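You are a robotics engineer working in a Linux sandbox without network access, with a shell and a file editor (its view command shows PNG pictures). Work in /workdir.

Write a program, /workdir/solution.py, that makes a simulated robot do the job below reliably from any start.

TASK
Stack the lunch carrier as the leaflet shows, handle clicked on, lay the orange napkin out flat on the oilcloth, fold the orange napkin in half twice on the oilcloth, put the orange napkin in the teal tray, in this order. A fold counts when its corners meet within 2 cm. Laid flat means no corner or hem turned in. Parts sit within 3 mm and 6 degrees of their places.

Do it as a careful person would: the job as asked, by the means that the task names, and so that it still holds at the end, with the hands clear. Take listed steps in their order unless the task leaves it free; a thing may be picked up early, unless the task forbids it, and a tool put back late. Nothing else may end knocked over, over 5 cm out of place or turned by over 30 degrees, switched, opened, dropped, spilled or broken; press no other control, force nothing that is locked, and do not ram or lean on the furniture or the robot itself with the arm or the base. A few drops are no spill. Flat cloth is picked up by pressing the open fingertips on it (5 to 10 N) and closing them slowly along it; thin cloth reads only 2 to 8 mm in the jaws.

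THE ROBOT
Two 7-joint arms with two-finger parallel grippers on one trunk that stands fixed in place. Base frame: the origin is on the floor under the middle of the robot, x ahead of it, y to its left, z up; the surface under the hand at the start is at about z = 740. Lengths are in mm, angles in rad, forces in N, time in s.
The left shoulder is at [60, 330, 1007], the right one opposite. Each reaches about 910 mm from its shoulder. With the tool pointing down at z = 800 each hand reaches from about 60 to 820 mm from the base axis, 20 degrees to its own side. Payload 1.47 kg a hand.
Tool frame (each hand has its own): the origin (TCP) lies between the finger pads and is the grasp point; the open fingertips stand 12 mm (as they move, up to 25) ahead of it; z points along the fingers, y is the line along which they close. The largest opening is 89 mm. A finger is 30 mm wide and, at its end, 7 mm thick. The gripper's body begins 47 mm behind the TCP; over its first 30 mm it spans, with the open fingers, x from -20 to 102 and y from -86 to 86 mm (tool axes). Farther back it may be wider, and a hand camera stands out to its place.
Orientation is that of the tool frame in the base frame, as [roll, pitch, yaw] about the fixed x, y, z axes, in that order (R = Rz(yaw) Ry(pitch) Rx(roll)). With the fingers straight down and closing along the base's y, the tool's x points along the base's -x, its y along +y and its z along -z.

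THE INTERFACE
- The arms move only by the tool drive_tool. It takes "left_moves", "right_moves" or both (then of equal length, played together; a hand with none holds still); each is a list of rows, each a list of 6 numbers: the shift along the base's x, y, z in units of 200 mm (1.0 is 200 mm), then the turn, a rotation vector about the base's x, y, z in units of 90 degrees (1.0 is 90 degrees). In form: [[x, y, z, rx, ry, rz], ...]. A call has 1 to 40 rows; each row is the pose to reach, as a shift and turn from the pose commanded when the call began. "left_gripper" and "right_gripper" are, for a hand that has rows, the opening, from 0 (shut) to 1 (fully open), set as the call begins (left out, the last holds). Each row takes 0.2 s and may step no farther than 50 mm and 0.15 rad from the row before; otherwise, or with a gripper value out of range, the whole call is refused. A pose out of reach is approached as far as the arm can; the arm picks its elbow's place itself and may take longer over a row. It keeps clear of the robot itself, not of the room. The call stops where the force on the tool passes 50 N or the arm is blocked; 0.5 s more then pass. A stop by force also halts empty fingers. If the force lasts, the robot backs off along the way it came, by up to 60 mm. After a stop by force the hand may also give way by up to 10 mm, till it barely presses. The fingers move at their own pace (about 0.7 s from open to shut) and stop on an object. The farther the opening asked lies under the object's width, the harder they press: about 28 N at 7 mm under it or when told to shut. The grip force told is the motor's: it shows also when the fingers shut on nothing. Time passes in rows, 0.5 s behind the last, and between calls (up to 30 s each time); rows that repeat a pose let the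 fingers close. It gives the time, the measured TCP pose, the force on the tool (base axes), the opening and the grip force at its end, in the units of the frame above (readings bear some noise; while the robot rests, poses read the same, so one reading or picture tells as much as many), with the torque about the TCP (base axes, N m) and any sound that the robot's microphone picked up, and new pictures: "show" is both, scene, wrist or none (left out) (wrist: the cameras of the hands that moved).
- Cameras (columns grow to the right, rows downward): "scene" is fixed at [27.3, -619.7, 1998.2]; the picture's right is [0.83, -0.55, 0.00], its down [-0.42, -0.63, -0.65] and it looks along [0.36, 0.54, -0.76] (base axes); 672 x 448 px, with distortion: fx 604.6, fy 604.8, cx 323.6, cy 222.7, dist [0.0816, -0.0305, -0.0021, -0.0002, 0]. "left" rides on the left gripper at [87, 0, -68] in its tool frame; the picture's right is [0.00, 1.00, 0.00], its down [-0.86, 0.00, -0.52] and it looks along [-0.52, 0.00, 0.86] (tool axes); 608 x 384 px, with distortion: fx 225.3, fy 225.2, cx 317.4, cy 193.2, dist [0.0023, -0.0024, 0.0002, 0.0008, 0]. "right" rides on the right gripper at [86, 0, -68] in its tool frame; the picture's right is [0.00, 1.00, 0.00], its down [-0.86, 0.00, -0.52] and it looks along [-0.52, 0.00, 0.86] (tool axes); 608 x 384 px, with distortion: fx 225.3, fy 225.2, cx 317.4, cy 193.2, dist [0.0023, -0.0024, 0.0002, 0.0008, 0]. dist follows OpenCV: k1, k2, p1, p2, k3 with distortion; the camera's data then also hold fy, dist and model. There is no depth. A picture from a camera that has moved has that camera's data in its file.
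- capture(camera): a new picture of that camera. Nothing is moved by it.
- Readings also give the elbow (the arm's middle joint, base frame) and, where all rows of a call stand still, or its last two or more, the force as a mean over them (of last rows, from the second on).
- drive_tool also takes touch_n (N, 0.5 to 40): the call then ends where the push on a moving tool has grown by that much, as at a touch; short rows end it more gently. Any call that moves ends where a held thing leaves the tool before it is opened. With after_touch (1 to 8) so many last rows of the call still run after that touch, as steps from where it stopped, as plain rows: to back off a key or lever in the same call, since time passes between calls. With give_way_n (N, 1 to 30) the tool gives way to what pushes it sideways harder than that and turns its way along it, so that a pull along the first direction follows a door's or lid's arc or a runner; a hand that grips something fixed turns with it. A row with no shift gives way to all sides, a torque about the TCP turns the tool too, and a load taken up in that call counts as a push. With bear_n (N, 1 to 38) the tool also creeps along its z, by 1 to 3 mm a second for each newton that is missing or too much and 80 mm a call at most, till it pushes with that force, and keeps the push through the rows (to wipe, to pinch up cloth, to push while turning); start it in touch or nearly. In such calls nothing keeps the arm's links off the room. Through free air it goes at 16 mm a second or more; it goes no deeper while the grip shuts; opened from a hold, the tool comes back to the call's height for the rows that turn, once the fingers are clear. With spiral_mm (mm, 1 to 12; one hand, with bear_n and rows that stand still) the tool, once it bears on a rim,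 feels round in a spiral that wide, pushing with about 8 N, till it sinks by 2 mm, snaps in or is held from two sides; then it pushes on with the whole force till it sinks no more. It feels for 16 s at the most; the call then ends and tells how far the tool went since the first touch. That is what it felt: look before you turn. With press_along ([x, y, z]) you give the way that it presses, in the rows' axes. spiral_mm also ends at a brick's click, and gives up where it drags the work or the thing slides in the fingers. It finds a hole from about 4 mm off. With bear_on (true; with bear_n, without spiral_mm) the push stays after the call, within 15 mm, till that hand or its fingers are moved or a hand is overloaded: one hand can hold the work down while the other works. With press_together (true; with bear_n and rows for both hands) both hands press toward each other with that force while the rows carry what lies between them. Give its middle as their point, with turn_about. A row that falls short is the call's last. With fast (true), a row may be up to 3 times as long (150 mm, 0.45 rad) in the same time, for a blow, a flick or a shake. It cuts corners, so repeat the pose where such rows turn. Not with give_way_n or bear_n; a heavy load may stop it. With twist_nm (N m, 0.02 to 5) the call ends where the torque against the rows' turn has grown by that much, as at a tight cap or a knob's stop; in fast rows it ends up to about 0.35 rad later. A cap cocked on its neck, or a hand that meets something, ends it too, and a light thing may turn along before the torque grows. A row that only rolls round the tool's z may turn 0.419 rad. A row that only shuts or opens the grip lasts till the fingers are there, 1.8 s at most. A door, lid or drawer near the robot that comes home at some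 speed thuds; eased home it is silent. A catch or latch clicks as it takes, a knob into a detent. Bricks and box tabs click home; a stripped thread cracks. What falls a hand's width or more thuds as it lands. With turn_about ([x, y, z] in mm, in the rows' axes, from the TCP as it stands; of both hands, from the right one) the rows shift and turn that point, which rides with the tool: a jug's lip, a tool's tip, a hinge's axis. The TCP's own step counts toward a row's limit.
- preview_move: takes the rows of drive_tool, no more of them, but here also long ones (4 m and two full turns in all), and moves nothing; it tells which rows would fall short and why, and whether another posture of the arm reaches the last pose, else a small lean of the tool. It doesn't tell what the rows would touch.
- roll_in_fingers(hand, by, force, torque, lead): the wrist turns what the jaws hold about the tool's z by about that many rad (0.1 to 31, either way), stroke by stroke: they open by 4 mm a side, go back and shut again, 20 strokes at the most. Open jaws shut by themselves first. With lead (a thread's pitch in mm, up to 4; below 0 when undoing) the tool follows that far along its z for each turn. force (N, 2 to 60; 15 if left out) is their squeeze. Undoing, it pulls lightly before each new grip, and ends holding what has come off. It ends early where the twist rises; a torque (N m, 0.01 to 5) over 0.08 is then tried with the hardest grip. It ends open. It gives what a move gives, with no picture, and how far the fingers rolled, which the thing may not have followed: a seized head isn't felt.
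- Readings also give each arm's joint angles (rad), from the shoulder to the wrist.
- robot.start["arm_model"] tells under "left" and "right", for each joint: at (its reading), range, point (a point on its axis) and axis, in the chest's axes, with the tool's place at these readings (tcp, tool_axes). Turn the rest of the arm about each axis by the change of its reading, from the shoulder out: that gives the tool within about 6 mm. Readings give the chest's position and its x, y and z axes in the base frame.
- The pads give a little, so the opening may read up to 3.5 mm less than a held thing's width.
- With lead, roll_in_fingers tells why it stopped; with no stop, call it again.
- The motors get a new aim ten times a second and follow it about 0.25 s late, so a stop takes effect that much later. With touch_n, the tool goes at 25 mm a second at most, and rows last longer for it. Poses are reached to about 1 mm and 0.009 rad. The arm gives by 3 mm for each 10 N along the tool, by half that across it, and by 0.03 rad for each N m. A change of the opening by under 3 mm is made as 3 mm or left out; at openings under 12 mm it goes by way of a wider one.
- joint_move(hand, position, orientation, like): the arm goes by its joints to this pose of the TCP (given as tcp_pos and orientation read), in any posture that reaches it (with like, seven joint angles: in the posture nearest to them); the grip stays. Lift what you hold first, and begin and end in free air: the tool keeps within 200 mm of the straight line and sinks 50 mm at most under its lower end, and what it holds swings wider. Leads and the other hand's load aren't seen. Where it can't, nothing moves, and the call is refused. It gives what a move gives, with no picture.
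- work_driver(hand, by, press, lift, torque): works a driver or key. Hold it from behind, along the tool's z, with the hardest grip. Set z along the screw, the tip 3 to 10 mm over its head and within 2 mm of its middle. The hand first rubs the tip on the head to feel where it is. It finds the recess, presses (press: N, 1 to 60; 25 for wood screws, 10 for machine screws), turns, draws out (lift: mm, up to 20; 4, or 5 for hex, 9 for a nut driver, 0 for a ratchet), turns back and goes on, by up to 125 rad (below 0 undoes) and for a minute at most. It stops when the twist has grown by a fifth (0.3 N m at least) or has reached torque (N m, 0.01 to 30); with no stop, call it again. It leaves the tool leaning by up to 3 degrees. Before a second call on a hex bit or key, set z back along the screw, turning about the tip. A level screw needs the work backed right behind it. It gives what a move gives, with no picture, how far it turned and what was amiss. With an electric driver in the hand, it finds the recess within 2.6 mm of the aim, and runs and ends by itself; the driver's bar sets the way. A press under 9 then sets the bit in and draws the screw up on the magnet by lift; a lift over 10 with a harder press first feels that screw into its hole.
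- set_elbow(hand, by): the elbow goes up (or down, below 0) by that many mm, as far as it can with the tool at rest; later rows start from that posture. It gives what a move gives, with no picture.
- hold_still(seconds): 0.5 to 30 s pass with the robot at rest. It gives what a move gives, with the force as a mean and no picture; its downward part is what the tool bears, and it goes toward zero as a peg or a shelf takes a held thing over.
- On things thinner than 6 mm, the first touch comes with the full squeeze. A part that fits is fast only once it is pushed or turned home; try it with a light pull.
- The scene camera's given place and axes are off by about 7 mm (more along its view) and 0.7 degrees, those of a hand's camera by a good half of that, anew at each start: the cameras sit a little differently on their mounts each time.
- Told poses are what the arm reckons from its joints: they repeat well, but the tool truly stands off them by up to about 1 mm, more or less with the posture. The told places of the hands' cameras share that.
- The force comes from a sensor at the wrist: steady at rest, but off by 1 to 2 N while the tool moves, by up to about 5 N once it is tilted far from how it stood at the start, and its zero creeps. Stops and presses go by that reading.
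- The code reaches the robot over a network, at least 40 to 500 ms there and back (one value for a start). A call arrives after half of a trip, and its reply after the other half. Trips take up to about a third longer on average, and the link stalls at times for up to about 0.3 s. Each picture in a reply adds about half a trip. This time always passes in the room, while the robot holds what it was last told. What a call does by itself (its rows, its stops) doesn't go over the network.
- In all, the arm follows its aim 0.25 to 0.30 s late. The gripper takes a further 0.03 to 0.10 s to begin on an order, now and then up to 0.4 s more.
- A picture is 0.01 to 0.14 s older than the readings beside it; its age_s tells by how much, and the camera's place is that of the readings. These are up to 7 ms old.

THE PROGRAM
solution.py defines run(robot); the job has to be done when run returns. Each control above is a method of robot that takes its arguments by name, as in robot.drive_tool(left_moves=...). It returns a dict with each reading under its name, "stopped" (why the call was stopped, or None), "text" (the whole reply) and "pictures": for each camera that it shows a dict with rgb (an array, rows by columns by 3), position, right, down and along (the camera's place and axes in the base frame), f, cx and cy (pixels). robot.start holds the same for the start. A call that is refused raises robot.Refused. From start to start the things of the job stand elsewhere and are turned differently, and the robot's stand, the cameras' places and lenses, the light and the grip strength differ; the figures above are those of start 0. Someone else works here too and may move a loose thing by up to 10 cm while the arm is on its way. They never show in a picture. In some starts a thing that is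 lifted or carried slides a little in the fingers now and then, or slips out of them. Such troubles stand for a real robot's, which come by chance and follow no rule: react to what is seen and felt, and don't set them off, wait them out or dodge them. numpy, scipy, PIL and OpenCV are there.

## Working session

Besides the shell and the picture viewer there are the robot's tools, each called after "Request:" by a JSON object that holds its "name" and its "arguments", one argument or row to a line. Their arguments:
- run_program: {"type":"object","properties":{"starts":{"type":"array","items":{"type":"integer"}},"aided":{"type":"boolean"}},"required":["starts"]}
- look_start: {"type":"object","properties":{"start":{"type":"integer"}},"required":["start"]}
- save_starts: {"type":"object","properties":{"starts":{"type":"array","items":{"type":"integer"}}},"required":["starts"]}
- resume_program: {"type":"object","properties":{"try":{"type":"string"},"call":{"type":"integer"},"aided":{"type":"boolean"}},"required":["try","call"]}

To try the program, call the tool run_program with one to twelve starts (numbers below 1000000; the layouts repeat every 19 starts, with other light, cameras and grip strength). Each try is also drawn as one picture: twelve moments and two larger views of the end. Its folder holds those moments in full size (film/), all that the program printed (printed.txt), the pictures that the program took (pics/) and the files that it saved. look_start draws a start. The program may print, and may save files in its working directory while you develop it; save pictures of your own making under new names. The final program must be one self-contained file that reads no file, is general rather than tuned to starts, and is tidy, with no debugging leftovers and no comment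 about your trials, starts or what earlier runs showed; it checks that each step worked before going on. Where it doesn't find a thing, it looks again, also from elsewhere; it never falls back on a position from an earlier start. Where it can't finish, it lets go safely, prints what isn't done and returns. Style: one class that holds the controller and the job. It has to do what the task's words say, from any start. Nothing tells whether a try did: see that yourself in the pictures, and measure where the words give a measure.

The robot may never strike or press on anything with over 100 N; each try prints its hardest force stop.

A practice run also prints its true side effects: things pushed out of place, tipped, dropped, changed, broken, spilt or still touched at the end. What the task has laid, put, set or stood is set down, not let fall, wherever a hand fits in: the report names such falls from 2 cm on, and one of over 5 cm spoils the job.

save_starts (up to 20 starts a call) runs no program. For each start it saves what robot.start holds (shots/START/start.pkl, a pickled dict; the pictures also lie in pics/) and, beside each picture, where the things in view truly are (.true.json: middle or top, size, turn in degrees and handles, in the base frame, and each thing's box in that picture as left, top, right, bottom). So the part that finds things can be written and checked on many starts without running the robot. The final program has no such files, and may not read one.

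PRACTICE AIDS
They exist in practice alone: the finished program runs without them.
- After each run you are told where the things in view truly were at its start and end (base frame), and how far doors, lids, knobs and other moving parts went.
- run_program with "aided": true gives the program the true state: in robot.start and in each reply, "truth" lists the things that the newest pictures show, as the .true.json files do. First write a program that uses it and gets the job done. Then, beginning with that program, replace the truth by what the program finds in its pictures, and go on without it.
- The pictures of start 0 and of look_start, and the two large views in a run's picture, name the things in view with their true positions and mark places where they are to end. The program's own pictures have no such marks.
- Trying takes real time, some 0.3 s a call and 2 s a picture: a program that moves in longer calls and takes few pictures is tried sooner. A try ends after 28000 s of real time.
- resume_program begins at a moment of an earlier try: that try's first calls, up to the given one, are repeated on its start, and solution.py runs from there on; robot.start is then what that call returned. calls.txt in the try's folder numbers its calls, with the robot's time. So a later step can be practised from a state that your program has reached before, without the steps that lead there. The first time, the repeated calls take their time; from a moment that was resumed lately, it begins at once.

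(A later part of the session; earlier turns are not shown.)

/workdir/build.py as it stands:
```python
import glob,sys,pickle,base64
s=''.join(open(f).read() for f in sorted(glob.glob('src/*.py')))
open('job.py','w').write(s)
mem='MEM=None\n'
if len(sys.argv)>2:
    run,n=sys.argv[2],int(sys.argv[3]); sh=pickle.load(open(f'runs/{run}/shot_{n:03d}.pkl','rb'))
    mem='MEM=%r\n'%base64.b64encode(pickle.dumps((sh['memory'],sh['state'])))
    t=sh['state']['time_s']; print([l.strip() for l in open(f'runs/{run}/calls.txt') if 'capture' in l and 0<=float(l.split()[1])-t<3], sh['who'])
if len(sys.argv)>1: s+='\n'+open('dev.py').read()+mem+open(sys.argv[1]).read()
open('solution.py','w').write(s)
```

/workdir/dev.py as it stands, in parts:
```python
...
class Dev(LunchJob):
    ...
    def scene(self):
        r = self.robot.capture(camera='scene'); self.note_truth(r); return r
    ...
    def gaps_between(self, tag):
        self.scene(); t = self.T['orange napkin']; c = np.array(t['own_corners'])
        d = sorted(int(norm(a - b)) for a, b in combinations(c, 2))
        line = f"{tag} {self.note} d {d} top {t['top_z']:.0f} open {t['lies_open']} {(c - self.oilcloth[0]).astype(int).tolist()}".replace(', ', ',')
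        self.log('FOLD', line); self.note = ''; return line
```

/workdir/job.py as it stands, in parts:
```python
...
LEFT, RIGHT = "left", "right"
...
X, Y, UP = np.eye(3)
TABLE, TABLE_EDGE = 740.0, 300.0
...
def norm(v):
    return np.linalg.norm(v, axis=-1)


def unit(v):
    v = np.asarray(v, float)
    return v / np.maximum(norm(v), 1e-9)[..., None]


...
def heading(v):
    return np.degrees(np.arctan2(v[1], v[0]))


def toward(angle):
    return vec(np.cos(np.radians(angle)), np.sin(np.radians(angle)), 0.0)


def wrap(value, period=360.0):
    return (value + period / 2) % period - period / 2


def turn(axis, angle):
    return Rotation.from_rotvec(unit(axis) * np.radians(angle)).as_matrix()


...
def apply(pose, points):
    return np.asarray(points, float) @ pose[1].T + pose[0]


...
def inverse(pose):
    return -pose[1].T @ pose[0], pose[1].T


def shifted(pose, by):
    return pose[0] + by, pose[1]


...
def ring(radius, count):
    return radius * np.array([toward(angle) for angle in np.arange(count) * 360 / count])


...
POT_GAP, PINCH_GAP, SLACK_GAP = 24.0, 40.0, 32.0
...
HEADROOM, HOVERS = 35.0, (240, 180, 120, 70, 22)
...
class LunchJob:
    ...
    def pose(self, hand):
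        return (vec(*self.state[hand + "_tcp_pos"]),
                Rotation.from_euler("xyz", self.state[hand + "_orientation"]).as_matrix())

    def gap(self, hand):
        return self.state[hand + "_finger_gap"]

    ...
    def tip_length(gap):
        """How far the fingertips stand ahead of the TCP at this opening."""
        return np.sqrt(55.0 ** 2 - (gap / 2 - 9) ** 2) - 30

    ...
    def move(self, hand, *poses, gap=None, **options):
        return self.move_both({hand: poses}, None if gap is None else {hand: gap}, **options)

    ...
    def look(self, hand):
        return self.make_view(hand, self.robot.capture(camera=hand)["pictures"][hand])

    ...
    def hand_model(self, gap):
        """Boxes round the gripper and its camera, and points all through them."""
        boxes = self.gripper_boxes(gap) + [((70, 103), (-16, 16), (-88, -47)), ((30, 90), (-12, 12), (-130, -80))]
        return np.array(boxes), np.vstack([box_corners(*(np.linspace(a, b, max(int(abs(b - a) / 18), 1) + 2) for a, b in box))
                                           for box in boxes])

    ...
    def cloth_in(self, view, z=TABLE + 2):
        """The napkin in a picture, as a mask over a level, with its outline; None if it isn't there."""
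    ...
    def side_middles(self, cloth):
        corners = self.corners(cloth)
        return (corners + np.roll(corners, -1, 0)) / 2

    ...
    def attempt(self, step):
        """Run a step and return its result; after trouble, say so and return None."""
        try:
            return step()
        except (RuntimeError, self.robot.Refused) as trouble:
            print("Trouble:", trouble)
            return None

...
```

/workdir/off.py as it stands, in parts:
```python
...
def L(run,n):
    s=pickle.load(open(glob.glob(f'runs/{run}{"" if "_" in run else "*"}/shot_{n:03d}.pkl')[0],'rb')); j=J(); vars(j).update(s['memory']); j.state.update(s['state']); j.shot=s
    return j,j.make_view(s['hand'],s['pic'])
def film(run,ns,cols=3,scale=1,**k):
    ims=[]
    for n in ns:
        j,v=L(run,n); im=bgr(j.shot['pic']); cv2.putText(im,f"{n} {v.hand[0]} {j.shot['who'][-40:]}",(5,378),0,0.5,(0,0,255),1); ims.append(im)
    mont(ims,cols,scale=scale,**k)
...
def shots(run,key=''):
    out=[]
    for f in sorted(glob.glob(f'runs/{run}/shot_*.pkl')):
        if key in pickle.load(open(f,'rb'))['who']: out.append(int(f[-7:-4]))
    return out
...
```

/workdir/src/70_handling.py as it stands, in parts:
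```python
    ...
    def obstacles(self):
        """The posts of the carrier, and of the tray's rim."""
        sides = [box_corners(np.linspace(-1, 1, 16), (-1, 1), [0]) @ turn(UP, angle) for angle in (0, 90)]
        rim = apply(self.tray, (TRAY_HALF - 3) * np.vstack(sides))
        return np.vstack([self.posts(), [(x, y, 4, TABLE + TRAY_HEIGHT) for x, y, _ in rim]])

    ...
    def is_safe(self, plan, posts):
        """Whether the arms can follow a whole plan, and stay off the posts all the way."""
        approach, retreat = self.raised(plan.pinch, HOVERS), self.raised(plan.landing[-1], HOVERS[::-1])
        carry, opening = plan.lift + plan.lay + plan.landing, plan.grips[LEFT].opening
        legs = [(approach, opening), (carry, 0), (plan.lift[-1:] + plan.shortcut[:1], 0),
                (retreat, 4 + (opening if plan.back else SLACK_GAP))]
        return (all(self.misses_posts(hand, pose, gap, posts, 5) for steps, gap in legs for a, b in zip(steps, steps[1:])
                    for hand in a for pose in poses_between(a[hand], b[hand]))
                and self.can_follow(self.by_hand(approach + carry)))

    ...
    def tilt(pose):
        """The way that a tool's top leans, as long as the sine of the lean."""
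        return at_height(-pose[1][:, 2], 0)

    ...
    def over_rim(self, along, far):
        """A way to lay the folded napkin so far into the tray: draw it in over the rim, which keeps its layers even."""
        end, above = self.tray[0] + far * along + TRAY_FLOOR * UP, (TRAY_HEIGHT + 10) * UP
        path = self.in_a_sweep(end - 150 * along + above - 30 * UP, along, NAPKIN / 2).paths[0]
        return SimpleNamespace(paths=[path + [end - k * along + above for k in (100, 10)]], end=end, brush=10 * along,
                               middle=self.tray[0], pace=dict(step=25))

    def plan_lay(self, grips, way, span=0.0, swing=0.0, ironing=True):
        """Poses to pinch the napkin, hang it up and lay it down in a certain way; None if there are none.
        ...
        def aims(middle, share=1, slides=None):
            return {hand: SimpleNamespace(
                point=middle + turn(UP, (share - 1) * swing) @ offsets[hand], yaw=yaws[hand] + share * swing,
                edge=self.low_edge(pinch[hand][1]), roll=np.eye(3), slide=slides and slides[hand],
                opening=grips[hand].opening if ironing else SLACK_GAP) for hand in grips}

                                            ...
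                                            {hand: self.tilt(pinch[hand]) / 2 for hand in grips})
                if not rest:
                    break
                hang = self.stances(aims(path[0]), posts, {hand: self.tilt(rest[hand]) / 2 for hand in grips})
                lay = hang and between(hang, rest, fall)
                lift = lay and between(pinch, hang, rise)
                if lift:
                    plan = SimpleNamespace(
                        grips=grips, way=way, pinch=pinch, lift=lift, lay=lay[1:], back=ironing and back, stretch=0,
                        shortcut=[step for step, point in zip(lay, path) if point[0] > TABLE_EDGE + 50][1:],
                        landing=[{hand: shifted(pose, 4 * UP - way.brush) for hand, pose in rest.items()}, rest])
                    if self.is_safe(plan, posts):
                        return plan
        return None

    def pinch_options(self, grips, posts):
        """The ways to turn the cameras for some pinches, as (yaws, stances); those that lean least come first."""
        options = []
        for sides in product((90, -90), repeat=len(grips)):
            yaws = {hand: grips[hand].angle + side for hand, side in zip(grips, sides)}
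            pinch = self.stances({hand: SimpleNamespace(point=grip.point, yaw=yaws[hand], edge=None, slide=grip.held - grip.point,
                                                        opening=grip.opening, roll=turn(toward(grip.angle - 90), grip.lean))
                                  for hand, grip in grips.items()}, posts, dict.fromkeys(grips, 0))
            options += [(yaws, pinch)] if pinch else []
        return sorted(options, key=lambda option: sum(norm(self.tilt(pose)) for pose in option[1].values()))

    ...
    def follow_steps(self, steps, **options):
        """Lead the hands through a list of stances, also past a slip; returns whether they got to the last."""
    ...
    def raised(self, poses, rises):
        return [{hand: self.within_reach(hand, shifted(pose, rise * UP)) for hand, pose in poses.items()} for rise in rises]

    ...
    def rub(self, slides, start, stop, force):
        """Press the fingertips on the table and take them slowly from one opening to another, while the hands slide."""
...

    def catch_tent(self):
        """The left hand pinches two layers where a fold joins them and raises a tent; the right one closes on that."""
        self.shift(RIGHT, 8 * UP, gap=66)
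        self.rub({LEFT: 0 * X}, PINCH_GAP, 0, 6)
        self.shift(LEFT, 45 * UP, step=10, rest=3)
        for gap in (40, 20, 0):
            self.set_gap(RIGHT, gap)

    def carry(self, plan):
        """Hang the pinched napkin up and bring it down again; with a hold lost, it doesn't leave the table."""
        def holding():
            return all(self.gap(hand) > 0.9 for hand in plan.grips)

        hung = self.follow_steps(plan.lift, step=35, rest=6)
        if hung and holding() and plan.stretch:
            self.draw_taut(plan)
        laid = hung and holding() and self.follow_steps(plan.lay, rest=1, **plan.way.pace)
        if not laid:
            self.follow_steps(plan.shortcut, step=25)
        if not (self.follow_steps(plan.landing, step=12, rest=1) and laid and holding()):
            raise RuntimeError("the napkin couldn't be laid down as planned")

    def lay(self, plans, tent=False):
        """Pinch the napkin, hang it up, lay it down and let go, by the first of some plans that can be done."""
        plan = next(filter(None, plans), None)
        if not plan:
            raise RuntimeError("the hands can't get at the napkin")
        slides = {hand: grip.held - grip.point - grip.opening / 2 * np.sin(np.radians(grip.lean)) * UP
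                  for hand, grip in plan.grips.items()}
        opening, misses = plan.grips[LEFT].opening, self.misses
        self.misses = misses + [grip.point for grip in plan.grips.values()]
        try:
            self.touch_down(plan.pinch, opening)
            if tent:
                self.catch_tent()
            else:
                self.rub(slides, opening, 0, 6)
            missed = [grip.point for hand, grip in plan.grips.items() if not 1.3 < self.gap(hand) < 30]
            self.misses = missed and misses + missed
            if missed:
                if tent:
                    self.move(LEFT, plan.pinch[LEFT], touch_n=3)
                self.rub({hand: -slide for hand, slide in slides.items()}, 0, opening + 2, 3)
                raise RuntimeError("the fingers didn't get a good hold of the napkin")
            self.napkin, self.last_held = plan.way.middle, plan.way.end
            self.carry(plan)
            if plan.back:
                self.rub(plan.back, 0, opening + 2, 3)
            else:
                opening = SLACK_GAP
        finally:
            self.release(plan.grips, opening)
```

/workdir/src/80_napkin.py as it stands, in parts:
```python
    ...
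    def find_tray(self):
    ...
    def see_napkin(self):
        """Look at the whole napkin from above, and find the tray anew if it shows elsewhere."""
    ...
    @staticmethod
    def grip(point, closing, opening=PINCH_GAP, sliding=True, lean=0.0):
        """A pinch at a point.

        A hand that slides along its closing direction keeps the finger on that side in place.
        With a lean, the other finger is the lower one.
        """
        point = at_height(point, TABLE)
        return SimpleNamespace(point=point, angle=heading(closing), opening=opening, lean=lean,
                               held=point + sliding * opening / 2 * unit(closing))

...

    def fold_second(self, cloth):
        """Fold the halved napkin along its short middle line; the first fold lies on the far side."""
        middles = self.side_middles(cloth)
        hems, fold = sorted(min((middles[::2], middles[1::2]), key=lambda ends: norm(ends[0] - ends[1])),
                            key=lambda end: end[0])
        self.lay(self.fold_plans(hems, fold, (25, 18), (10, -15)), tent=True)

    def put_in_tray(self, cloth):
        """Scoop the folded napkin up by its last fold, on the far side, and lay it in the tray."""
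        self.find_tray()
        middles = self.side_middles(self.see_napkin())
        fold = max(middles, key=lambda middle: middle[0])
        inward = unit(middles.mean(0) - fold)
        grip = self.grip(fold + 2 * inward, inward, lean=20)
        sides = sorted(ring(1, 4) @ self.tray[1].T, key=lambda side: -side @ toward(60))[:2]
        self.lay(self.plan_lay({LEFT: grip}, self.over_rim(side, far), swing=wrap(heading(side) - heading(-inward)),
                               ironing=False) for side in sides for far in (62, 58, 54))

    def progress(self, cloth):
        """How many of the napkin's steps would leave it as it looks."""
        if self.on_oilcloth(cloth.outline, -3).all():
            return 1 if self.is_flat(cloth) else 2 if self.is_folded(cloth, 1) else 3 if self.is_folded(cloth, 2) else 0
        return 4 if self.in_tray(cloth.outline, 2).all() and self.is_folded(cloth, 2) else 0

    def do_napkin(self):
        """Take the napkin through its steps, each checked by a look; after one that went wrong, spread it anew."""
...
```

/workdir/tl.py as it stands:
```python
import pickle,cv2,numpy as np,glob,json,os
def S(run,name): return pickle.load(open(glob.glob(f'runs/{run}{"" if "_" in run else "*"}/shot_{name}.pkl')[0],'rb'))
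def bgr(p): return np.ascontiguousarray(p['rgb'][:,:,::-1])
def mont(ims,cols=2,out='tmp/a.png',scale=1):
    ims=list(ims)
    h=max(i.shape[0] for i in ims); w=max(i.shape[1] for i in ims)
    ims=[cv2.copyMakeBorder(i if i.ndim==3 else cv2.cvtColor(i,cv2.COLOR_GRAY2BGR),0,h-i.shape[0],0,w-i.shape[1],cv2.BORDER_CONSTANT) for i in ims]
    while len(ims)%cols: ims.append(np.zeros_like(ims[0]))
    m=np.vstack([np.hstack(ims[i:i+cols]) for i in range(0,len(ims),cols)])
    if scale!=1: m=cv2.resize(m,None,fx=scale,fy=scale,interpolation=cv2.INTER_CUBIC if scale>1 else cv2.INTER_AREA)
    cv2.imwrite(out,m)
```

```bash
cd /workdir && python - <<'EOF'
import re
p='src/70_handling.py'; s=open(p).read()
# tent out
a=s.index("    def catch_tent(self):"); b=s.index("    def carry(self, plan):")
s=s[:a]+s[b:]
s=s.replace("def lay(self, plans, tent=False):","def lay(self, plans):")
s=s.replace("""            if tent:
                self.catch_tent()
            else:
                self.rub(slides, opening, 0, 6)
            missed = [grip.point for hand, grip in plan.grips.items() if not 1.3 < self.gap(hand) < 30]
""","""            self.rub(slides, opening, 0, 6)
            missed = [grip.point for hand, grip in plan.grips.items() if not grip.least < self.gap(hand) < 30]
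""")
s=s.replace("""                if tent:
                    self.move(LEFT, plan.pinch[LEFT], touch_n=3)
""","")
s=s.replace("""            if plan.back:
                self.rub(plan.back, 0, opening + 2, 3)
            else:
""","""            if plan.back:
                self.rub(plan.back, 0, opening + 2, 3)
            elif plan.exit:
                self.follow_steps(plan.exit[:1], gaps={LEFT: opening}, step=8, rest=1)
                self.follow_steps(plan.exit[1:], step=12)
            else:
""")
s=s.replace("back=ironing and back, stretch=0,","back=ironing and back, stretch=0, exit=[],")
s=s.replace("hung = self.follow_steps(plan.lift, step=35, rest=6)","hung = self.follow_steps(plan.lift, **(plan.way.pace if plan.exit else dict(step=35, rest=6)))")
s=s.replace("""        approach, retreat = self.raised(plan.pinch, HOVERS), self.raised(plan.landing[-1], HOVERS[::-1])
""","""        approach = self.raised(plan.pinch, HOVERS)
        retreat = plan.exit + self.raised((plan.landing + plan.exit)[-1], HOVERS[::-1])
""")
s=s.replace("(retreat, 4 + (opening if plan.back else SLACK_GAP))]","(retreat, 4 + (opening if plan.back or plan.exit else SLACK_GAP))]")
s=s.replace("""    def pinch_options(self, grips, posts):""","""    def plan_turnover(self, grip, end, along, tilt):
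        \"\"\"Poses for the left hand to pinch an edge and lead it over in an arc, so that it ends facing along a direction.

        The tool tilts with the edge. It opens with the lower finger at rest, which then strokes the edge out.
        \"\"\"
        posts, across = self.obstacles(), toward(grip.angle + 90)
        for _, pinch in self.pinch_options({LEFT: grip}, posts):
            tips, arc = apply(inverse(pinch[LEFT]), grip.point), []
            for share in np.linspace(0, 1, 13):
                rotation = turn(UP, share * wrap(heading(along) - grip.angle)) @ turn(across, share * tilt) @ pinch[LEFT][1]
                point = grip.held + (1 - np.cos(np.pi * share)) / 2 * (end - grip.held)
                arc.append({LEFT: (point + (14 + 61 * np.sin(np.pi * share)) * UP - rotation @ tips, rotation)})
            opened = shifted(arc[-1][LEFT], grip.opening / 2 * turn(np.cross(UP, along), tilt) @ -along)
            plan = SimpleNamespace(
                grips={LEFT: grip}, pinch=pinch, lift=arc[1:7], lay=arc[7:], shortcut=arc[7:], landing=arc[-1:],
                way=SimpleNamespace(end=end, middle=end - 45 * along, pace=dict(step=20)), back=False, stretch=0,
                exit=[{LEFT: shifted(opened, far * along + rise * UP)} for far, rise in ((0, 0), (50, 0), (75, 35))])
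            if self.is_safe(plan, posts):
                return plan
        return None

    def pinch_options(self, grips, posts):""")
open(p,'w').write(s)
p='src/80_napkin.py'; s=open(p).read()
s=s.replace("def grip(point, closing, opening=PINCH_GAP, sliding=True, lean=0.0):","def grip(point, closing, opening=PINCH_GAP, sliding=True, lean=0.0, least=1.3):")
s=s.replace("With a lean, the other finger is the lower one.\n","With a lean, the other finger is the lower one. The shut jaws have to read a least gap.\n")
s=s.replace("opening=opening, lean=lean,\n","opening=opening, lean=lean, least=least,\n")
a=s.index("    def fold_second(self, cloth):"); b=s.index("    def progress(self, cloth):")
s=s[:a]+'''    def fold_second(self, cloth):
        """Take both layers of the halved napkin by their right end, and lay that over on the left one."""
        corners = sorted(self.corners(cloth), key=lambda corner: corner[1])
        ends = [sorted(end, key=lambda corner: corner[0]) for end in (corners[:2], corners[2:])]

        def plan(mark, tilt):
            (start, inward), (stop, outward) = [(near + mark * unit(far - near), np.cross(UP, unit(far - near)))
                                                for near, far in ends]
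            grip = self.grip(start + 13 * inward, inward, 44, least=3.2)
            return self.plan_turnover(grip, stop - norm(grip.held - start) * outward, outward, tilt)

        self.lay(plan(mark, tilt) for tilt in (45, 30) for mark in (62, 48, 80))

    def put_in_tray(self, cloth):
        """Scoop the folded napkin up by its last fold, on the right, and lay it in the tray."""
        self.find_tray()
        middles = self.side_middles(self.see_napkin())
        fold = min(middles, key=lambda middle: middle[1])
        inward = unit(middles.mean(0) - fold)
        grip = self.grip(fold + 2 * inward, inward, lean=20)
        sides = sorted(ring(1, 4) @ self.tray[1].T, key=lambda side: -side @ toward(30))[:2]
        self.lay(self.plan_lay({LEFT: grip}, self.over_rim(side, far), swing=wrap(heading(side) - heading(-inward)),
                               ironing=False) for side in sides for far in (62, 58, 54))

'''+s[b:]
open(p,'w').write(s)
EOF
cat > x_c3.py <<'EOF'
def run(robot):
    j=Dev(robot)
    fs=j.follow_steps
    def follow(steps,**o):
        r=fs(steps,**o)
        if j.watch:
            j.scene(); c=np.array(j.T['orange napkin']['own_corners']); p=j.pose(LEFT); tip=p[0]+j.tip_length(0)*p[1][:,2]
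            print((c-j.oilcloth[0]).round().astype(int).tolist(),'tip',(tip-j.oilcloth[0]).round(),j.gap(LEFT)); j.look(LEFT)
        return r
    j.follow_steps=follow; j.watch=True
    j.attempt(lambda:j.fold_second(j.see_napkin())); print(j.gaps_between('f2')); j.watch=False
    c=j.see_napkin(); print(j.progress(c))
    j.attempt(lambda:j.put_in_tray(c)); print(j.gaps_between('tray')); c=j.see_napkin(); print(j.progress(c))
EOF
python build.py x_c3.py 048_start41 45
cat > t13.py <<'EOF'
from off import *
import time
for r,n in [('048_start38',55),('048_start39',60),('048_start40',51),('048_start41',45),('048_start43',50),('048_start44',50),('048_start46',44),('048_start47',44),('048_start48',52),('048_start49',57)]:
    j,v=L(r,n); c=j.cloth_in(v); j.can_follow=lambda *a:True
    def lay(plans):
        for k,p in enumerate(plans):
            if p: print(r,k,'tilt',j.tilt(p.pinch[LEFT]),'cam',p.pinch[LEFT][1][:,0],'low %.0f'%min(apply(s[LEFT],j.hand_model(44 if s in p.exit else 0)[1])[:,2].min()-TABLE for s in p.exit[:1])); return
        print(r,'none')
    j.lay=lay; t=time.time(); j.fold_second(c)
EOF
python t13.py
```

```text
['289 493.3 s capture'] see_napkin/look_down/look_at
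048_start38 0 tilt [-0.64  0.    0.  ] cam [ 0.77 -0.    0.64] low 8
048_start39 0 tilt [-0. -0.  0.] cam [1.  0.1 0. ] low 9
048_start40 0 tilt [-0. -0.  0.] cam [0.99 0.16 0.  ] low 9
048_start41 0 tilt [-0. -0.  0.] cam [ 1. -0.  0.] low 9
048_start43 0 tilt [-0.26 -0.    0.  ] cam [0.97 0.01 0.26] low 9
048_start44 0 tilt [-0. -0.  0.] cam [ 1.   -0.01  0.  ] low 9
048_start46 0 tilt [-0. -0.  0.] cam [0.99 0.11 0.  ] low 9
048_start47 0 tilt [-0. -0.  0.] cam [0.99 0.17 0.  ] low 9
048_start48 0 tilt [-0. -0.  0.] cam [1.   0.05 0.  ] low 9
048_start49 0 tilt [-0.42 -0.08  0.  ] cam [0.89 0.16 0.42] low 8
```

Request:
{"name": "resume_program", "arguments": {
  "try": "048_start41",
  "call": 289,
  "aided": true
}}

```text
start 41: the program ran to its end; ended at 569 s after 60 calls; force stops 0; side effects: none; picture: runs/051_start41/film.png
truly, at the start (base frame, mm): lunch carrier middle [553.0, 26.0, 835.0], turned -94.0 degrees; red lunch pot middle [391.0, 54.0, 767.0], turned -91.0 degrees; yellow lunch pot middle [702.0, 20.0, 767.0], turned -90.0 degrees; carrier lid middle [470.0, -132.0, 754.0], turned -90.0 degrees; lunch spoon middle [637.0, -163.0, 746.0], turned 90.0 degrees; carrier handle middle [678.0, -116.0, 755.0], turned 4.0 degrees; orange napkin middle [420.0, 675.0, 764.0], its own corners [[457.0, 668.0, 740.0], [424.0, 562.0, 741.0], [458.0, 679.0, 787.0], [386.0, 810.0, 743.0]], 20% lying open; oilcloth top [540.0, 320.0, 740.0], turned -90.0 degrees; lunch tray top [690.0, 640.0, 744.0], turned -90.0 degrees; red stave middle [568.0, -267.0, 814.0], turned -90.0 degrees; blue stave middle [614.0, -267.0, 814.0], turned -90.0 degrees; teal tray middle [690.0, 640.0, 755.0], turned -90.0 degrees; white stave middle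 [660.0, -267.0, 814.0], turned -90.0 degrees; blue stave middle [568.0, -345.0, 814.0], turned -90.0 degrees
truly, at the end (base frame, mm): lunch carrier middle [552.0, 26.0, 835.0], turned -95.0 degrees; red lunch pot middle [569.0, 26.0, 815.0], turned -95.0 degrees; yellow lunch pot middle [570.0, 26.0, 863.0], turned -95.0 degrees; carrier lid middle [571.0, 26.0, 898.0], turned 15.0 degrees; lunch spoon middle [489.0, 31.0, 819.0], turned -95.0 degrees; carrier handle middle [569.0, 25.0, 932.0], turned 85.0 degrees; orange napkin middle [534.0, 408.0, 743.0], its own corners [[467.0, 481.0, 754.0], [466.0, 486.0, 741.0], [463.0, 488.0, 742.0], [466.0, 490.0, 745.0]], 26% lying open; oilcloth top [540.0, 320.0, 740.0], turned -90.0 degrees; lunch tray top [690.0, 640.0, 744.0], turned -90.0 degrees; white stave middle [568.0, -423.0, 814.0], turned -90.0 degrees; blue stave middle [568.0, -345.0, 814.0], turned -90.0 degrees; tension hoop middle [444.0, -333.0, 748.0], turned -60.0 degrees; drum base middle [544.0, -595.0, 840.0], turned -90.0 degrees; blue stave middle [660.0, -423.0, 814.0], turned -90.0 degrees; red stave middle [568.0, -267.0, 814.0], turned -90.0 degrees; red stave middle [660.0, -345.0, 814.0], turned -90.0 degrees
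[[-83, -154, 1], [-74, 163, 1], [-77, 165, 2], [-87, -150, 3]] tip [ -24. -140.   23.] 44.0
[[-77, -10, 74], [-76, 158, 1], [-79, 160, 2], [-74, -12, 87]] tip [-23.   6.  71.] 4.5
[[-71, 114, 23], [-76, 159, 1], [-79, 161, 2], [-69, 118, 37]] tip [-18. 125.  14.] 4.5
[[-71, 114, 23], [-76, 159, 1], [-79, 161, 2], [-69, 118, 38]] tip [-18. 125.  14.] 4.5
[[-74, 153, 22], [-75, 161, 1], [-78, 162, 2], [-74, 161, 19]] tip [-19. 110.  30.] 44.5
[[-77, 156, 13], [-75, 161, 1], [-78, 162, 2], [-77, 164, 5]] tip [-16. 185.  65.] 44.5
[[-77, 156, 13], [-75, 161, 1], [-78, 162, 2], [-77, 164, 5]] tip [-16. 184.  65.] 48.4
[[-77, 156, 13], [-75, 161, 1], [-78, 162, 2], [-77, 164, 5]] tip [-16. 185. 248.] 47.9
f2  l4.5/0 d [3,3,5,11,12,13] top 755 open 0.26 [[-76,156,13],[-74,161,1],[-77,162,2],[-76,164,5]]
3
tray  l3.1/20 !the napkin couldn't be laid down as planned d [3,4,5,12,13,14] top 754 open 0.26 [[-72,161,14],[-73,166,1],[-76,168,2],[-73,170,5]]
3
```

```bash
cd /workdir && ./lg 051_start41 | tail -42; python -c "
from off import *
ns=shots('051_start41'); print(ns)
film('051_start41',[2,3,5,6,9,11],scale=0.9)"
```

```text
[505] rub/press l 2 [517.5 194.7 765.9] F [-0.4 -0.2 6.9] gap 12.3 {'bear_n': 6, 'press_along': [0, 0, -1]}
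[506] rub/press l 2 [517.5 200.9 766.5] F [-0.1 -1.4 6.6] gap 4.5 {'bear_n': 6, 'press_along': [0, 0, -1]}
[509] follow/follow_steps l 11 [516.8 334.9 833.2] F [0.3 0.1 0.4] gap 4.5
[509] LOOK 002 left lay/carry/follow
[513] follow/follow_steps l 12 [522.6 462.3 770.7] F [0.3 0.1 0.5] gap 4.5
[513] LOOK 003 left lay/carry/follow
[514] follow/follow_steps l 2 [522.6 462.1 770.9] F [0.2 0. 0.6] gap 4.5
[514] LOOK 004 left lay/carry/follow
[516] follow/follow_steps l 4 [521.8 446.6 786.8] F [0.2 0. 0.4] gap 44.5
[516] LOOK 005 left fold_second/lay/follow
[519] follow/follow_steps l 9 [524.6 521.7 822. ] F [0.3 0.2 0.6] gap 44.5
[519] LOOK 006 left fold_second/lay/follow
[520] follow/follow_steps l 2 [524.8 521.4 821.9] F [0.3 0.1 0.5] gap 48.4
[520] LOOK 007 left lay/release/follow
[523] follow/follow_steps l 5 [524.9 522.1 1005.1] F [0.3 0.3 0.3] gap 47.9
[523] LOOK 008 left lay/release/follow
[523] FOLD f2 l4.5/0 d [3,3,5,11,12,13] top 755 open 0.26 [[-76,156,13],[-74,161,1],[-77,162,2],[-76,164,5]]
[526] look_at/travel l 9 [427.3 400.4 1100.3] F [0.1 0.3 -0.1] gap 0.0
[526] LOOK 009 left see_napkin/look_down/look_at
[528] rearrange left [-1. -0.7 0.5 2.3 0.5 1.3 -0.6] [-0. -0.6 -0.1 2.3 -0. 1.2 -0.1]
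[531] look_at/travel l 9 [602.4 641.1 1075.1] F [0.3 0.1 0.2] gap 0.0
[531] LOOK 010 left find_tray/look_down/look_at
[532] rearrange left [-0.2 0.3 -0.5 1.4 0.3 1.2 -0.7] [-0.6 0.3 0. 1.4 0.2 1.2 -0.6]
[535] look_at/travel l 9 [445.1 401.3 1099.7] F [0.1 0.3 0.3] gap 0.0
[535] LOOK 011 left see_napkin/look_down/look_at
[539] follow/follow_steps l 13 [533.3 315.9 784.6] F [0.2 0.3 -0.5] gap 40.0
[541] lay/touch_down l 3 [533.7 315.8 771.7] F [0.4 1. 0.3] gap 39.5 {'touch_n': 3} STOP the force on the tool changed by as much as was asked; the
[542] rub/press l 2 [533.7 313.5 769.6] F [-1.7 -1.8 4.7] gap 40.3 {'bear_n': 6, 'press_along': [0, 0, -1]}
[543] rub/press l 2 [535.1 319.1 769.8] F [-1.4 -3.7 8.3] gap 26.9 {'bear_n': 6, 'press_along': [0, 0, -1]}
[544] rub/press l 2 [535.1 327.2 767.6] F [-0.1 -3.3 6.2] gap 13.2 {'bear_n': 6, 'press_along': [0, 0, -1]}
[546] rub/press l 2 [536.1 335. 767.5] F [0.1 -1.7 8.1] gap 3.1 {'bear_n': 6, 'press_along': [0, 0, -1]}
[547] follow/follow_steps l 28 [532.5 337. 846.4] F [0.5 0.3 -0.2] gap 0.0 STOP the held thing left the tool; the commanded pose is now the
[553] follow/follow_steps l 26 [391.4 634.6 971. ] F [0.3 0.3 -0.2] gap 0.0
[557] follow/follow_steps l 19 [738.4 629.8 812.4] F [0.6 0.3 -0.5] gap 0.0
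[559] follow/follow_steps l 5 [748.3 628.6 776.6] F [0.3 0.5 -0.7] gap 0.0
[560] follow/follow_steps l 2 [748.3 628.7 776.9] F [0.2 0.3 -0.6] gap 43.7
[563] follow/follow_steps l 10 [723.3 617.5 1004.1] F [0.6 0.7 -1.2] gap 43.7
[563] TROUBLE the napkin couldn't be laid down as planned
[563] FOLD tray l3.1/20 !the napkin couldn't be laid down as planned d [3,4,5,12,13,14] top 754 open 0.26 [[-72,161,14],[-73,166,1],[-76,168,2],[-73,170,5]]
[568] look_at/travel l 19 [598. 640.7 1100.3] F [0.2 -0.1 0.4] gap 0.0
[568] LOOK 012 left see_napkin/look_down/look_at
[569] rearrange left [-1.1 0.4 0.7 1.4 -0.1 1.2 -0.5] [-0.8 0.3 0.3 1.4 0.1 1.2 -0.6]
[0, 1, 2, 3, 4, 5, 6, 7, 8, 9, 10, 11, 12]
```

View /workdir/tmp/a.png

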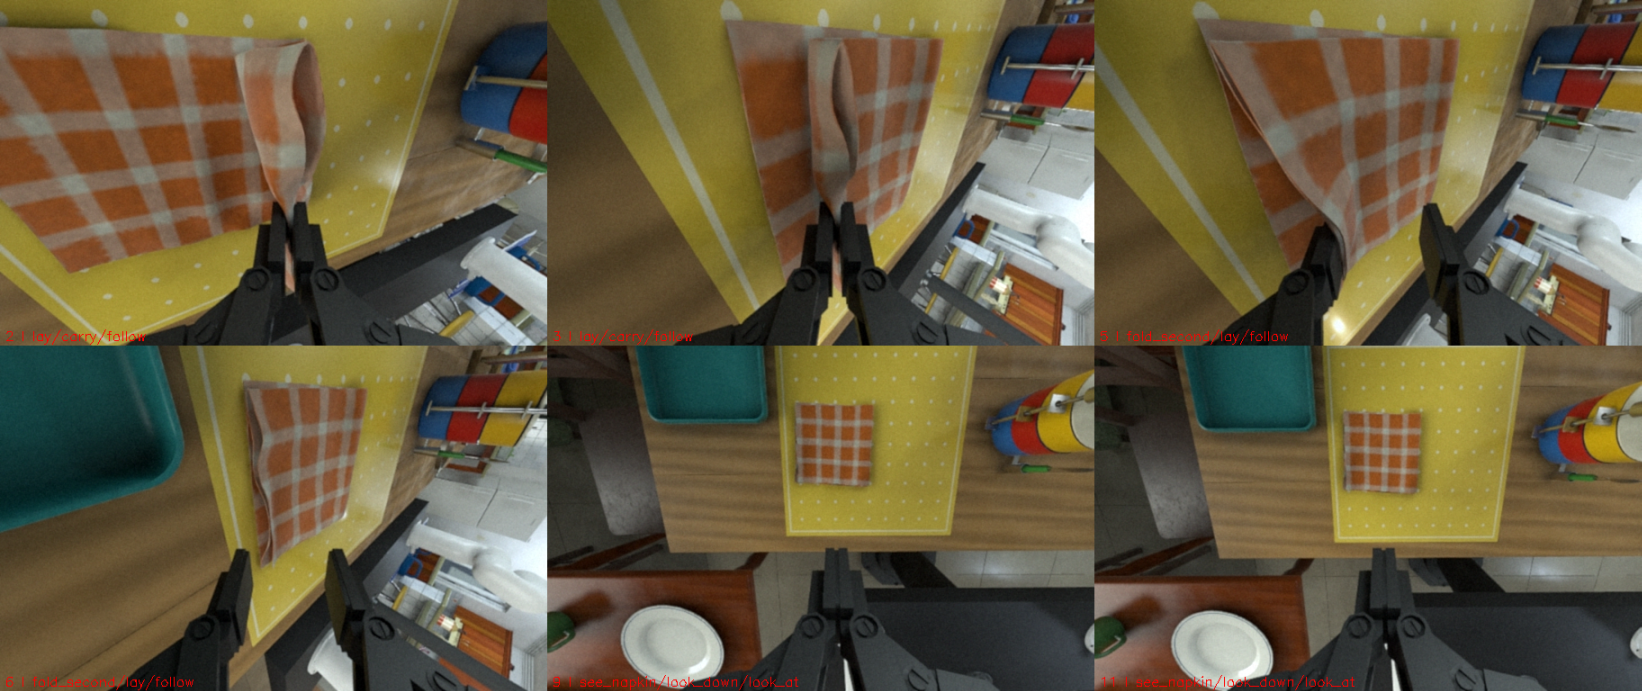

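```bash
cd /workdir && python - <<'EOF'
p='src/80_napkin.py'; s=open(p).read()
s=s.replace("grip = self.grip(fold + 2 * inward, inward, lean=20)","grip = self.grip(fold + 11 * inward, inward, 44, least=4)")
s=s.replace("for far in (62, 58, 54))","for far in (50, 44, 38))")
open(p,'w').write(s)
p='src/70_handling.py'; s=open(p).read()
s=s.replace("opening=grips[hand].opening if ironing else SLACK_GAP) for hand in grips}","opening=grips[hand].opening if ironing or RIGHT not in grips else SLACK_GAP) for hand in grips}")
s=s.replace("""            else:
                opening = SLACK_GAP""","""            elif RIGHT in plan.grips:
                opening = SLACK_GAP""")
open(p,'w').write(s)
EOF
sed -i 's/j.follow_steps=follow; j.watch=True/j.follow_steps=follow; j.watch=False/; s/print(j.gaps_between(.f2.)); j.watch=False/print(j.gaps_between("f2")); j.watch=True/' x_c3.py; python build.py x_c3.py 048_start41 45
```

```text
['289 493.3 s capture'] see_napkin/look_down/look_at
```

Request:
{"name": "resume_program", "arguments": {
  "try": "048_start41",
  "call": 289,
  "aided": true
}}

```text
start 41: the program ran to its end; ended at 555 s after 49 calls; force stops 0; side effects: none; picture: runs/052_start41/film.png
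truly, at the start (base frame, mm): lunch carrier middle [553.0, 26.0, 835.0], turned -94.0 degrees; red lunch pot middle [391.0, 54.0, 767.0], turned -91.0 degrees; yellow lunch pot middle [702.0, 20.0, 767.0], turned -90.0 degrees; carrier lid middle [470.0, -132.0, 754.0], turned -90.0 degrees; lunch spoon middle [637.0, -163.0, 746.0], turned 90.0 degrees; carrier handle middle [678.0, -116.0, 755.0], turned 4.0 degrees; orange napkin middle [420.0, 675.0, 764.0], its own corners [[457.0, 668.0, 740.0], [424.0, 562.0, 741.0], [458.0, 679.0, 787.0], [386.0, 810.0, 743.0]], 20% lying open; oilcloth top [540.0, 320.0, 740.0], turned -90.0 degrees; lunch tray top [690.0, 640.0, 744.0], turned -90.0 degrees; red stave middle [568.0, -267.0, 814.0], turned -90.0 degrees; blue stave middle [614.0, -267.0, 814.0], turned -90.0 degrees; teal tray middle [690.0, 640.0, 755.0], turned -90.0 degrees; white stave middle [660.0, -267.0, 814.0], turned -90.0 degrees; blue stave middle [568.0, -345.0, 814.0], turned -90.0 degrees
truly, at the end (base frame, mm): lunch carrier middle [552.0, 26.0, 835.0], turned -95.0 degrees; red lunch pot middle [569.0, 26.0, 815.0], turned -95.0 degrees; yellow lunch pot middle [570.0, 26.0, 863.0], turned -95.0 degrees; carrier lid middle [571.0, 26.0, 898.0], turned 15.0 degrees; lunch spoon middle [489.0, 31.0, 819.0], turned -95.0 degrees; carrier handle middle [569.0, 25.0, 932.0], turned 85.0 degrees; orange napkin middle [530.0, 413.0, 743.0], its own corners [[450.0, 473.0, 755.0], [453.0, 480.0, 741.0], [450.0, 482.0, 742.0], [449.0, 481.0, 748.0]], 25% lying open; oilcloth top [540.0, 320.0, 740.0], turned -90.0 degrees; lunch tray top [690.0, 640.0, 744.0], turned -90.0 degrees; white stave middle [568.0, -423.0, 814.0], turned -90.0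 degrees; blue stave middle [568.0, -345.0, 814.0], turned -90.0 degrees; tension hoop middle [444.0, -333.0, 748.0], turned -60.0 degrees; drum base middle [544.0, -595.0, 840.0], turned -90.0 degrees; blue stave middle [660.0, -423.0, 814.0], turned -90.0 degrees; red stave middle [568.0, -267.0, 814.0], turned -90.0 degrees; red stave middle [660.0, -345.0, 814.0], turned -90.0 degrees
f2  l5.9/0 d [3,5,6,12,16,16] top 758 open 0.26 [[-76,156,15],[-74,164,1],[-77,166,2],[-76,166,7]]
3
[[-77, 156, 15], [-75, 164, 1], [-78, 166, 2], [-77, 166, 7]] tip [-8. 16. 22.] 43.7
[[-90, 152, 15], [-87, 160, 1], [-90, 162, 2], [-91, 160, 8]] tip [-8. 17.  1.] 46.5
[[-90, 153, 15], [-87, 160, 1], [-90, 162, 2], [-91, 161, 8]] tip [ -8.  16. 240.] 46.5
tray  l3.9/1 !the fingers didn't get a good hold of the napkin d [3,6,8,10,15,15] top 766 open 0.25 [[-89,153,15],[-86,160,1],[-89,162,2],[-90,161,8]]
3
```

```bash
cd /workdir && ./lg 052_start41 | tail -24 | cut -c1-150; python -c "
from off import *
ns=shots('052_start41'); print(ns)
film('052_start41',ns[-5:-1],cols=2,scale=1.1)"
```

```text
[527] LOOK 002 left find_tray/look_down/look_at
[529] rearrange left [-0.2 0.3 -0.5 1.4 0.4 1.2 -0.7] [-0.6 0.3 0. 1.4 0.2 1.2 -0.6]
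[531] look_at/travel l 9 [445.5 401.8 1100.2] F [0.1 0.2 0.3] gap 0.0
[531] LOOK 003 left see_napkin/look_down/look_at
[535] follow/follow_steps l 13 [531.9 336. 786.7] F [0.4 0.4 0.2] gap 43.7
[535] LOOK 004 left lay/touch_down/follow
[537] lay/touch_down l 4 [532.7 336.2 766.1] F [0.4 -0.1 1.2] gap 43.7 {'touch_n': 3} STOP the force on the tool changed by as much as was asked; the
[538] rub/press l 2 [533.1 335.9 765.6] F [-1. 0.5 5.8] gap 43.7 {'bear_n': 6, 'press_along': [0, 0, -1]}
[540] rub/press l 2 [534.4 342.5 767.2] F [0.8 -0.9 6.2] gap 27.7 {'bear_n': 6, 'press_along': [0, 0, -1]}
[541] rub/press l 2 [534.9 350.4 767.4] F [0.4 -0.5 7.3] gap 12.3 {'bear_n': 6, 'press_along': [0, 0, -1]}
[542] rub/press l 2 [535. 356. 767.2] F [0.2 -1.7 5.9] gap 3.9 {'bear_n': 6, 'press_along': [0, 0, -1]}
[544] rub/press l 2 [534. 357. 767.4] F [0.8 -0.8 2.7] gap 3.6 {'bear_n': 3, 'press_along': [0, 0, -1]}
[545] rub/press l 2 [533.8 352.7 767.3] F [0.3 1.4 3.7] gap 11.5 {'bear_n': 3, 'press_along': [0, 0, -1]}
[546] rub/press l 2 [533.4 347.8 767.4] F [0.5 1.2 3.9] gap 23.2 {'bear_n': 3, 'press_along': [0, 0, -1]}
[547] rub/press l 2 [532.7 342. 766.9] F [0.4 0.9 2.4] gap 34.4 {'bear_n': 3, 'press_along': [0, 0, -1]}
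[548] rub/press l 2 [532.2 336.2 765.7] F [0.3 0.7 0.8] gap 46.5 {'bear_n': 3, 'press_along': [0, 0, -1]}
[549] follow/follow_steps l 2 [532.3 336.3 765.4] F [0.2 0.9 1.9] gap 46.5
[549] LOOK 005 left lay/release/follow
[552] follow/follow_steps l 10 [531.8 336. 1004.5] F [0.4 0.2 -0.4] gap 46.5
[552] LOOK 006 left lay/release/follow
[552] TROUBLE the fingers didn't get a good hold of the napkin
[552] FOLD tray l3.9/1 !the fingers didn't get a good hold of the napkin d [3,6,8,10,15,15] top 766 open 0.25 [[-89,153,15],[-86,160,1],[-89,162,2],[-
[555] look_at/travel l 6 [445.5 401.7 1098.9] F [0.3 0.2 0.2] gap 0.0
[555] LOOK 007 left see_napkin/look_down/look_at
[0, 1, 2, 3, 4, 5, 6, 7]
```

View /workdir/tmp/a.png

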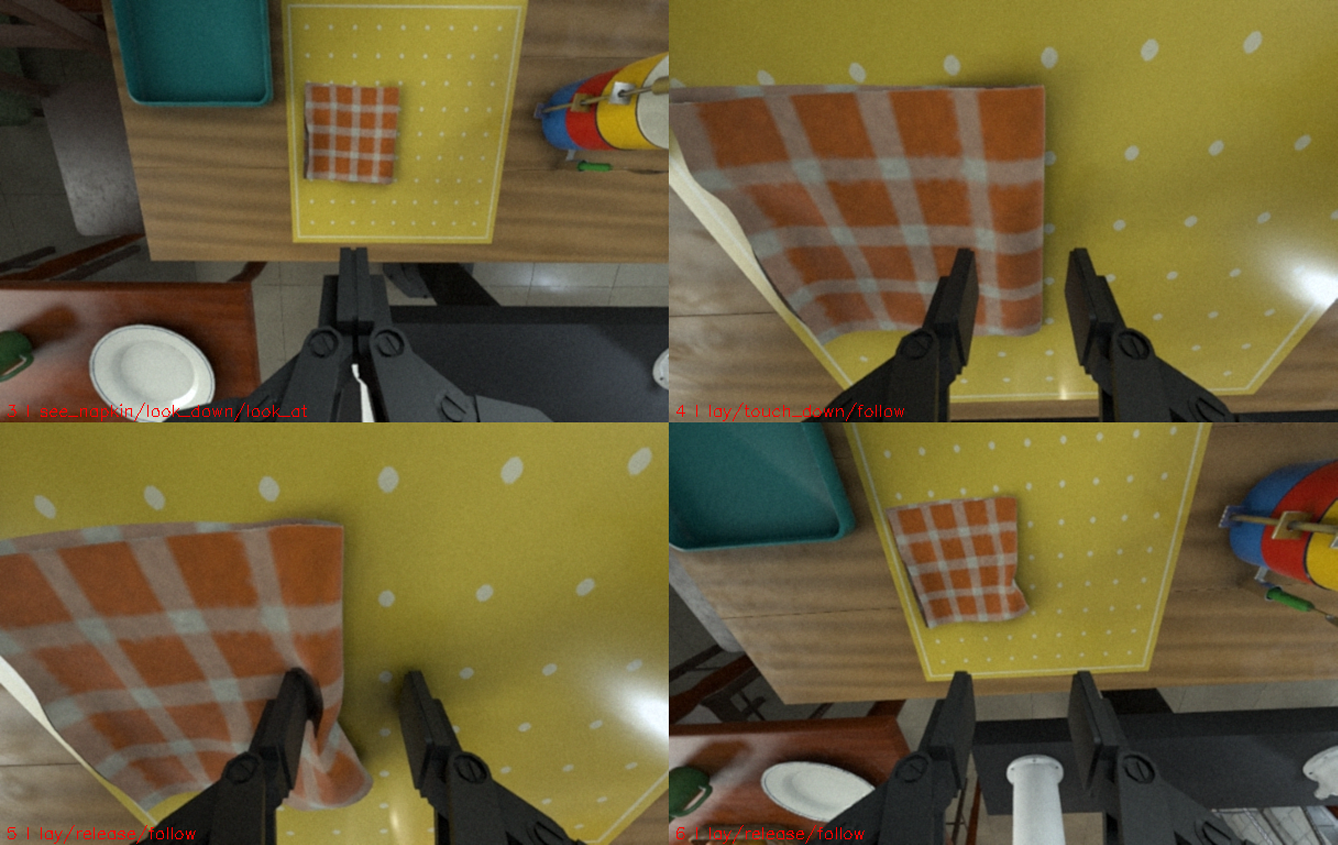

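```bash
cd /workdir && sed -i 's/grip = self.grip(fold + 11 \* inward, inward, 44, least=4)/grip = self.grip(fold + 8 * inward, inward, lean=15)/' src/80_napkin.py && python build.py x_c3.py 048_start41 45
```

```text
['289 493.3 s capture'] see_napkin/look_down/look_at
```

Request:
{"name": "resume_program", "arguments": {
  "try": "048_start41",
  "call": 289,
  "aided": true
}}

```text
start 41: the program ran to its end; ended at 580 s after 66 calls; force stops 0; side effects: none; picture: runs/053_start41/film.png
truly, at the start (base frame, mm): lunch carrier middle [553.0, 26.0, 835.0], turned -94.0 degrees; red lunch pot middle [391.0, 54.0, 767.0], turned -91.0 degrees; yellow lunch pot middle [702.0, 20.0, 767.0], turned -90.0 degrees; carrier lid middle [470.0, -132.0, 754.0], turned -90.0 degrees; lunch spoon middle [637.0, -163.0, 746.0], turned 90.0 degrees; carrier handle middle [678.0, -116.0, 755.0], turned 4.0 degrees; orange napkin middle [420.0, 675.0, 764.0], its own corners [[457.0, 668.0, 740.0], [424.0, 562.0, 741.0], [458.0, 679.0, 787.0], [386.0, 810.0, 743.0]], 20% lying open; oilcloth top [540.0, 320.0, 740.0], turned -90.0 degrees; lunch tray top [690.0, 640.0, 744.0], turned -90.0 degrees; red stave middle [568.0, -267.0, 814.0], turned -90.0 degrees; blue stave middle [614.0, -267.0, 814.0], turned -90.0 degrees; teal tray middle [690.0, 640.0, 755.0], turned -90.0 degrees; white stave middle [660.0, -267.0, 814.0], turned -90.0 degrees; blue stave middle [568.0, -345.0, 814.0], turned -90.0 degrees
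truly, at the end (base frame, mm): lunch carrier middle [552.0, 26.0, 835.0], turned -95.0 degrees; red lunch pot middle [569.0, 26.0, 815.0], turned -95.0 degrees; yellow lunch pot middle [570.0, 26.0, 863.0], turned -95.0 degrees; carrier lid middle [571.0, 26.0, 898.0], turned 15.0 degrees; lunch spoon middle [489.0, 31.0, 819.0], turned -95.0 degrees; carrier handle middle [569.0, 25.0, 932.0], turned 85.0 degrees; orange napkin middle [688.0, 665.0, 747.0], its own corners [[614.0, 608.0, 752.0], [593.0, 628.0, 741.0], [582.0, 626.0, 742.0], [599.0, 620.0, 746.0]], 24% lying open; oilcloth top [540.0, 320.0, 740.0], turned -90.0 degrees; lunch tray top [856.0, 639.0, 744.0], turned -93.0 degrees; white stave middle [568.0, -423.0, 814.0], turned -90.0 degrees; blue stave middle [568.0, -345.0, 814.0], turned -90.0 degrees; tension hoop middle [444.0, -333.0, 748.0], turned -60.0 degrees; drum base middle [544.0, -595.0, 840.0], turned -90.0 degrees; blue stave middle [660.0, -423.0, 814.0], turned -90.0 degrees; red stave middle [568.0, -267.0, 814.0], turned -90.0 degrees; red stave middle [660.0, -345.0, 814.0], turned -90.0 degrees
f2  l4.5/0 d [3,3,5,17,20,20] top 759 open 0.26 [[-76,152,18],[-74,163,1],[-77,164,2],[-78,164,5]]
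3
[[-77, 152, 18], [-75, 163, 1], [-78, 164, 2], [-79, 164, 5]] tip [-7. 11. 21.] 40.0
[[-173, 277, 59], [-156, 303, 23], [-164, 300, 17], [-170, 292, 42]] tip [-157.  322.  203.] 2.5
[[64, 288, 14], [43, 310, 1], [32, 308, 2], [49, 302, 6]] tip [191. 321.  49.] 2.5
[[74, 288, 12], [53, 308, 1], [42, 306, 2], [60, 300, 6]] tip [204. 324.  35.] 2.5
[[74, 288, 12], [53, 308, 1], [42, 306, 2], [59, 300, 6]] tip [204. 324.  35.] 44.5
[[74, 288, 12], [53, 308, 1], [42, 306, 2], [59, 300, 6]] tip [168. 306. 221.] 44.5
tray  l5.9/15 d [11,11,18,20,31,38] top 791 open 0.24 [[74,288,12],[53,308,1],[42,306,2],[59,300,6]]
0
```

```bash
cd /workdir && python -c "
from off import *
r='053_start41'; ns=shots(r); print(ns)
film(r,ns[-7:-1],cols=3,scale=0.9)"
```

```text
[0, 1, 2, 3, 4, 5, 6, 7, 8, 9, 10, 11, 12, 13, 14, 15]
```

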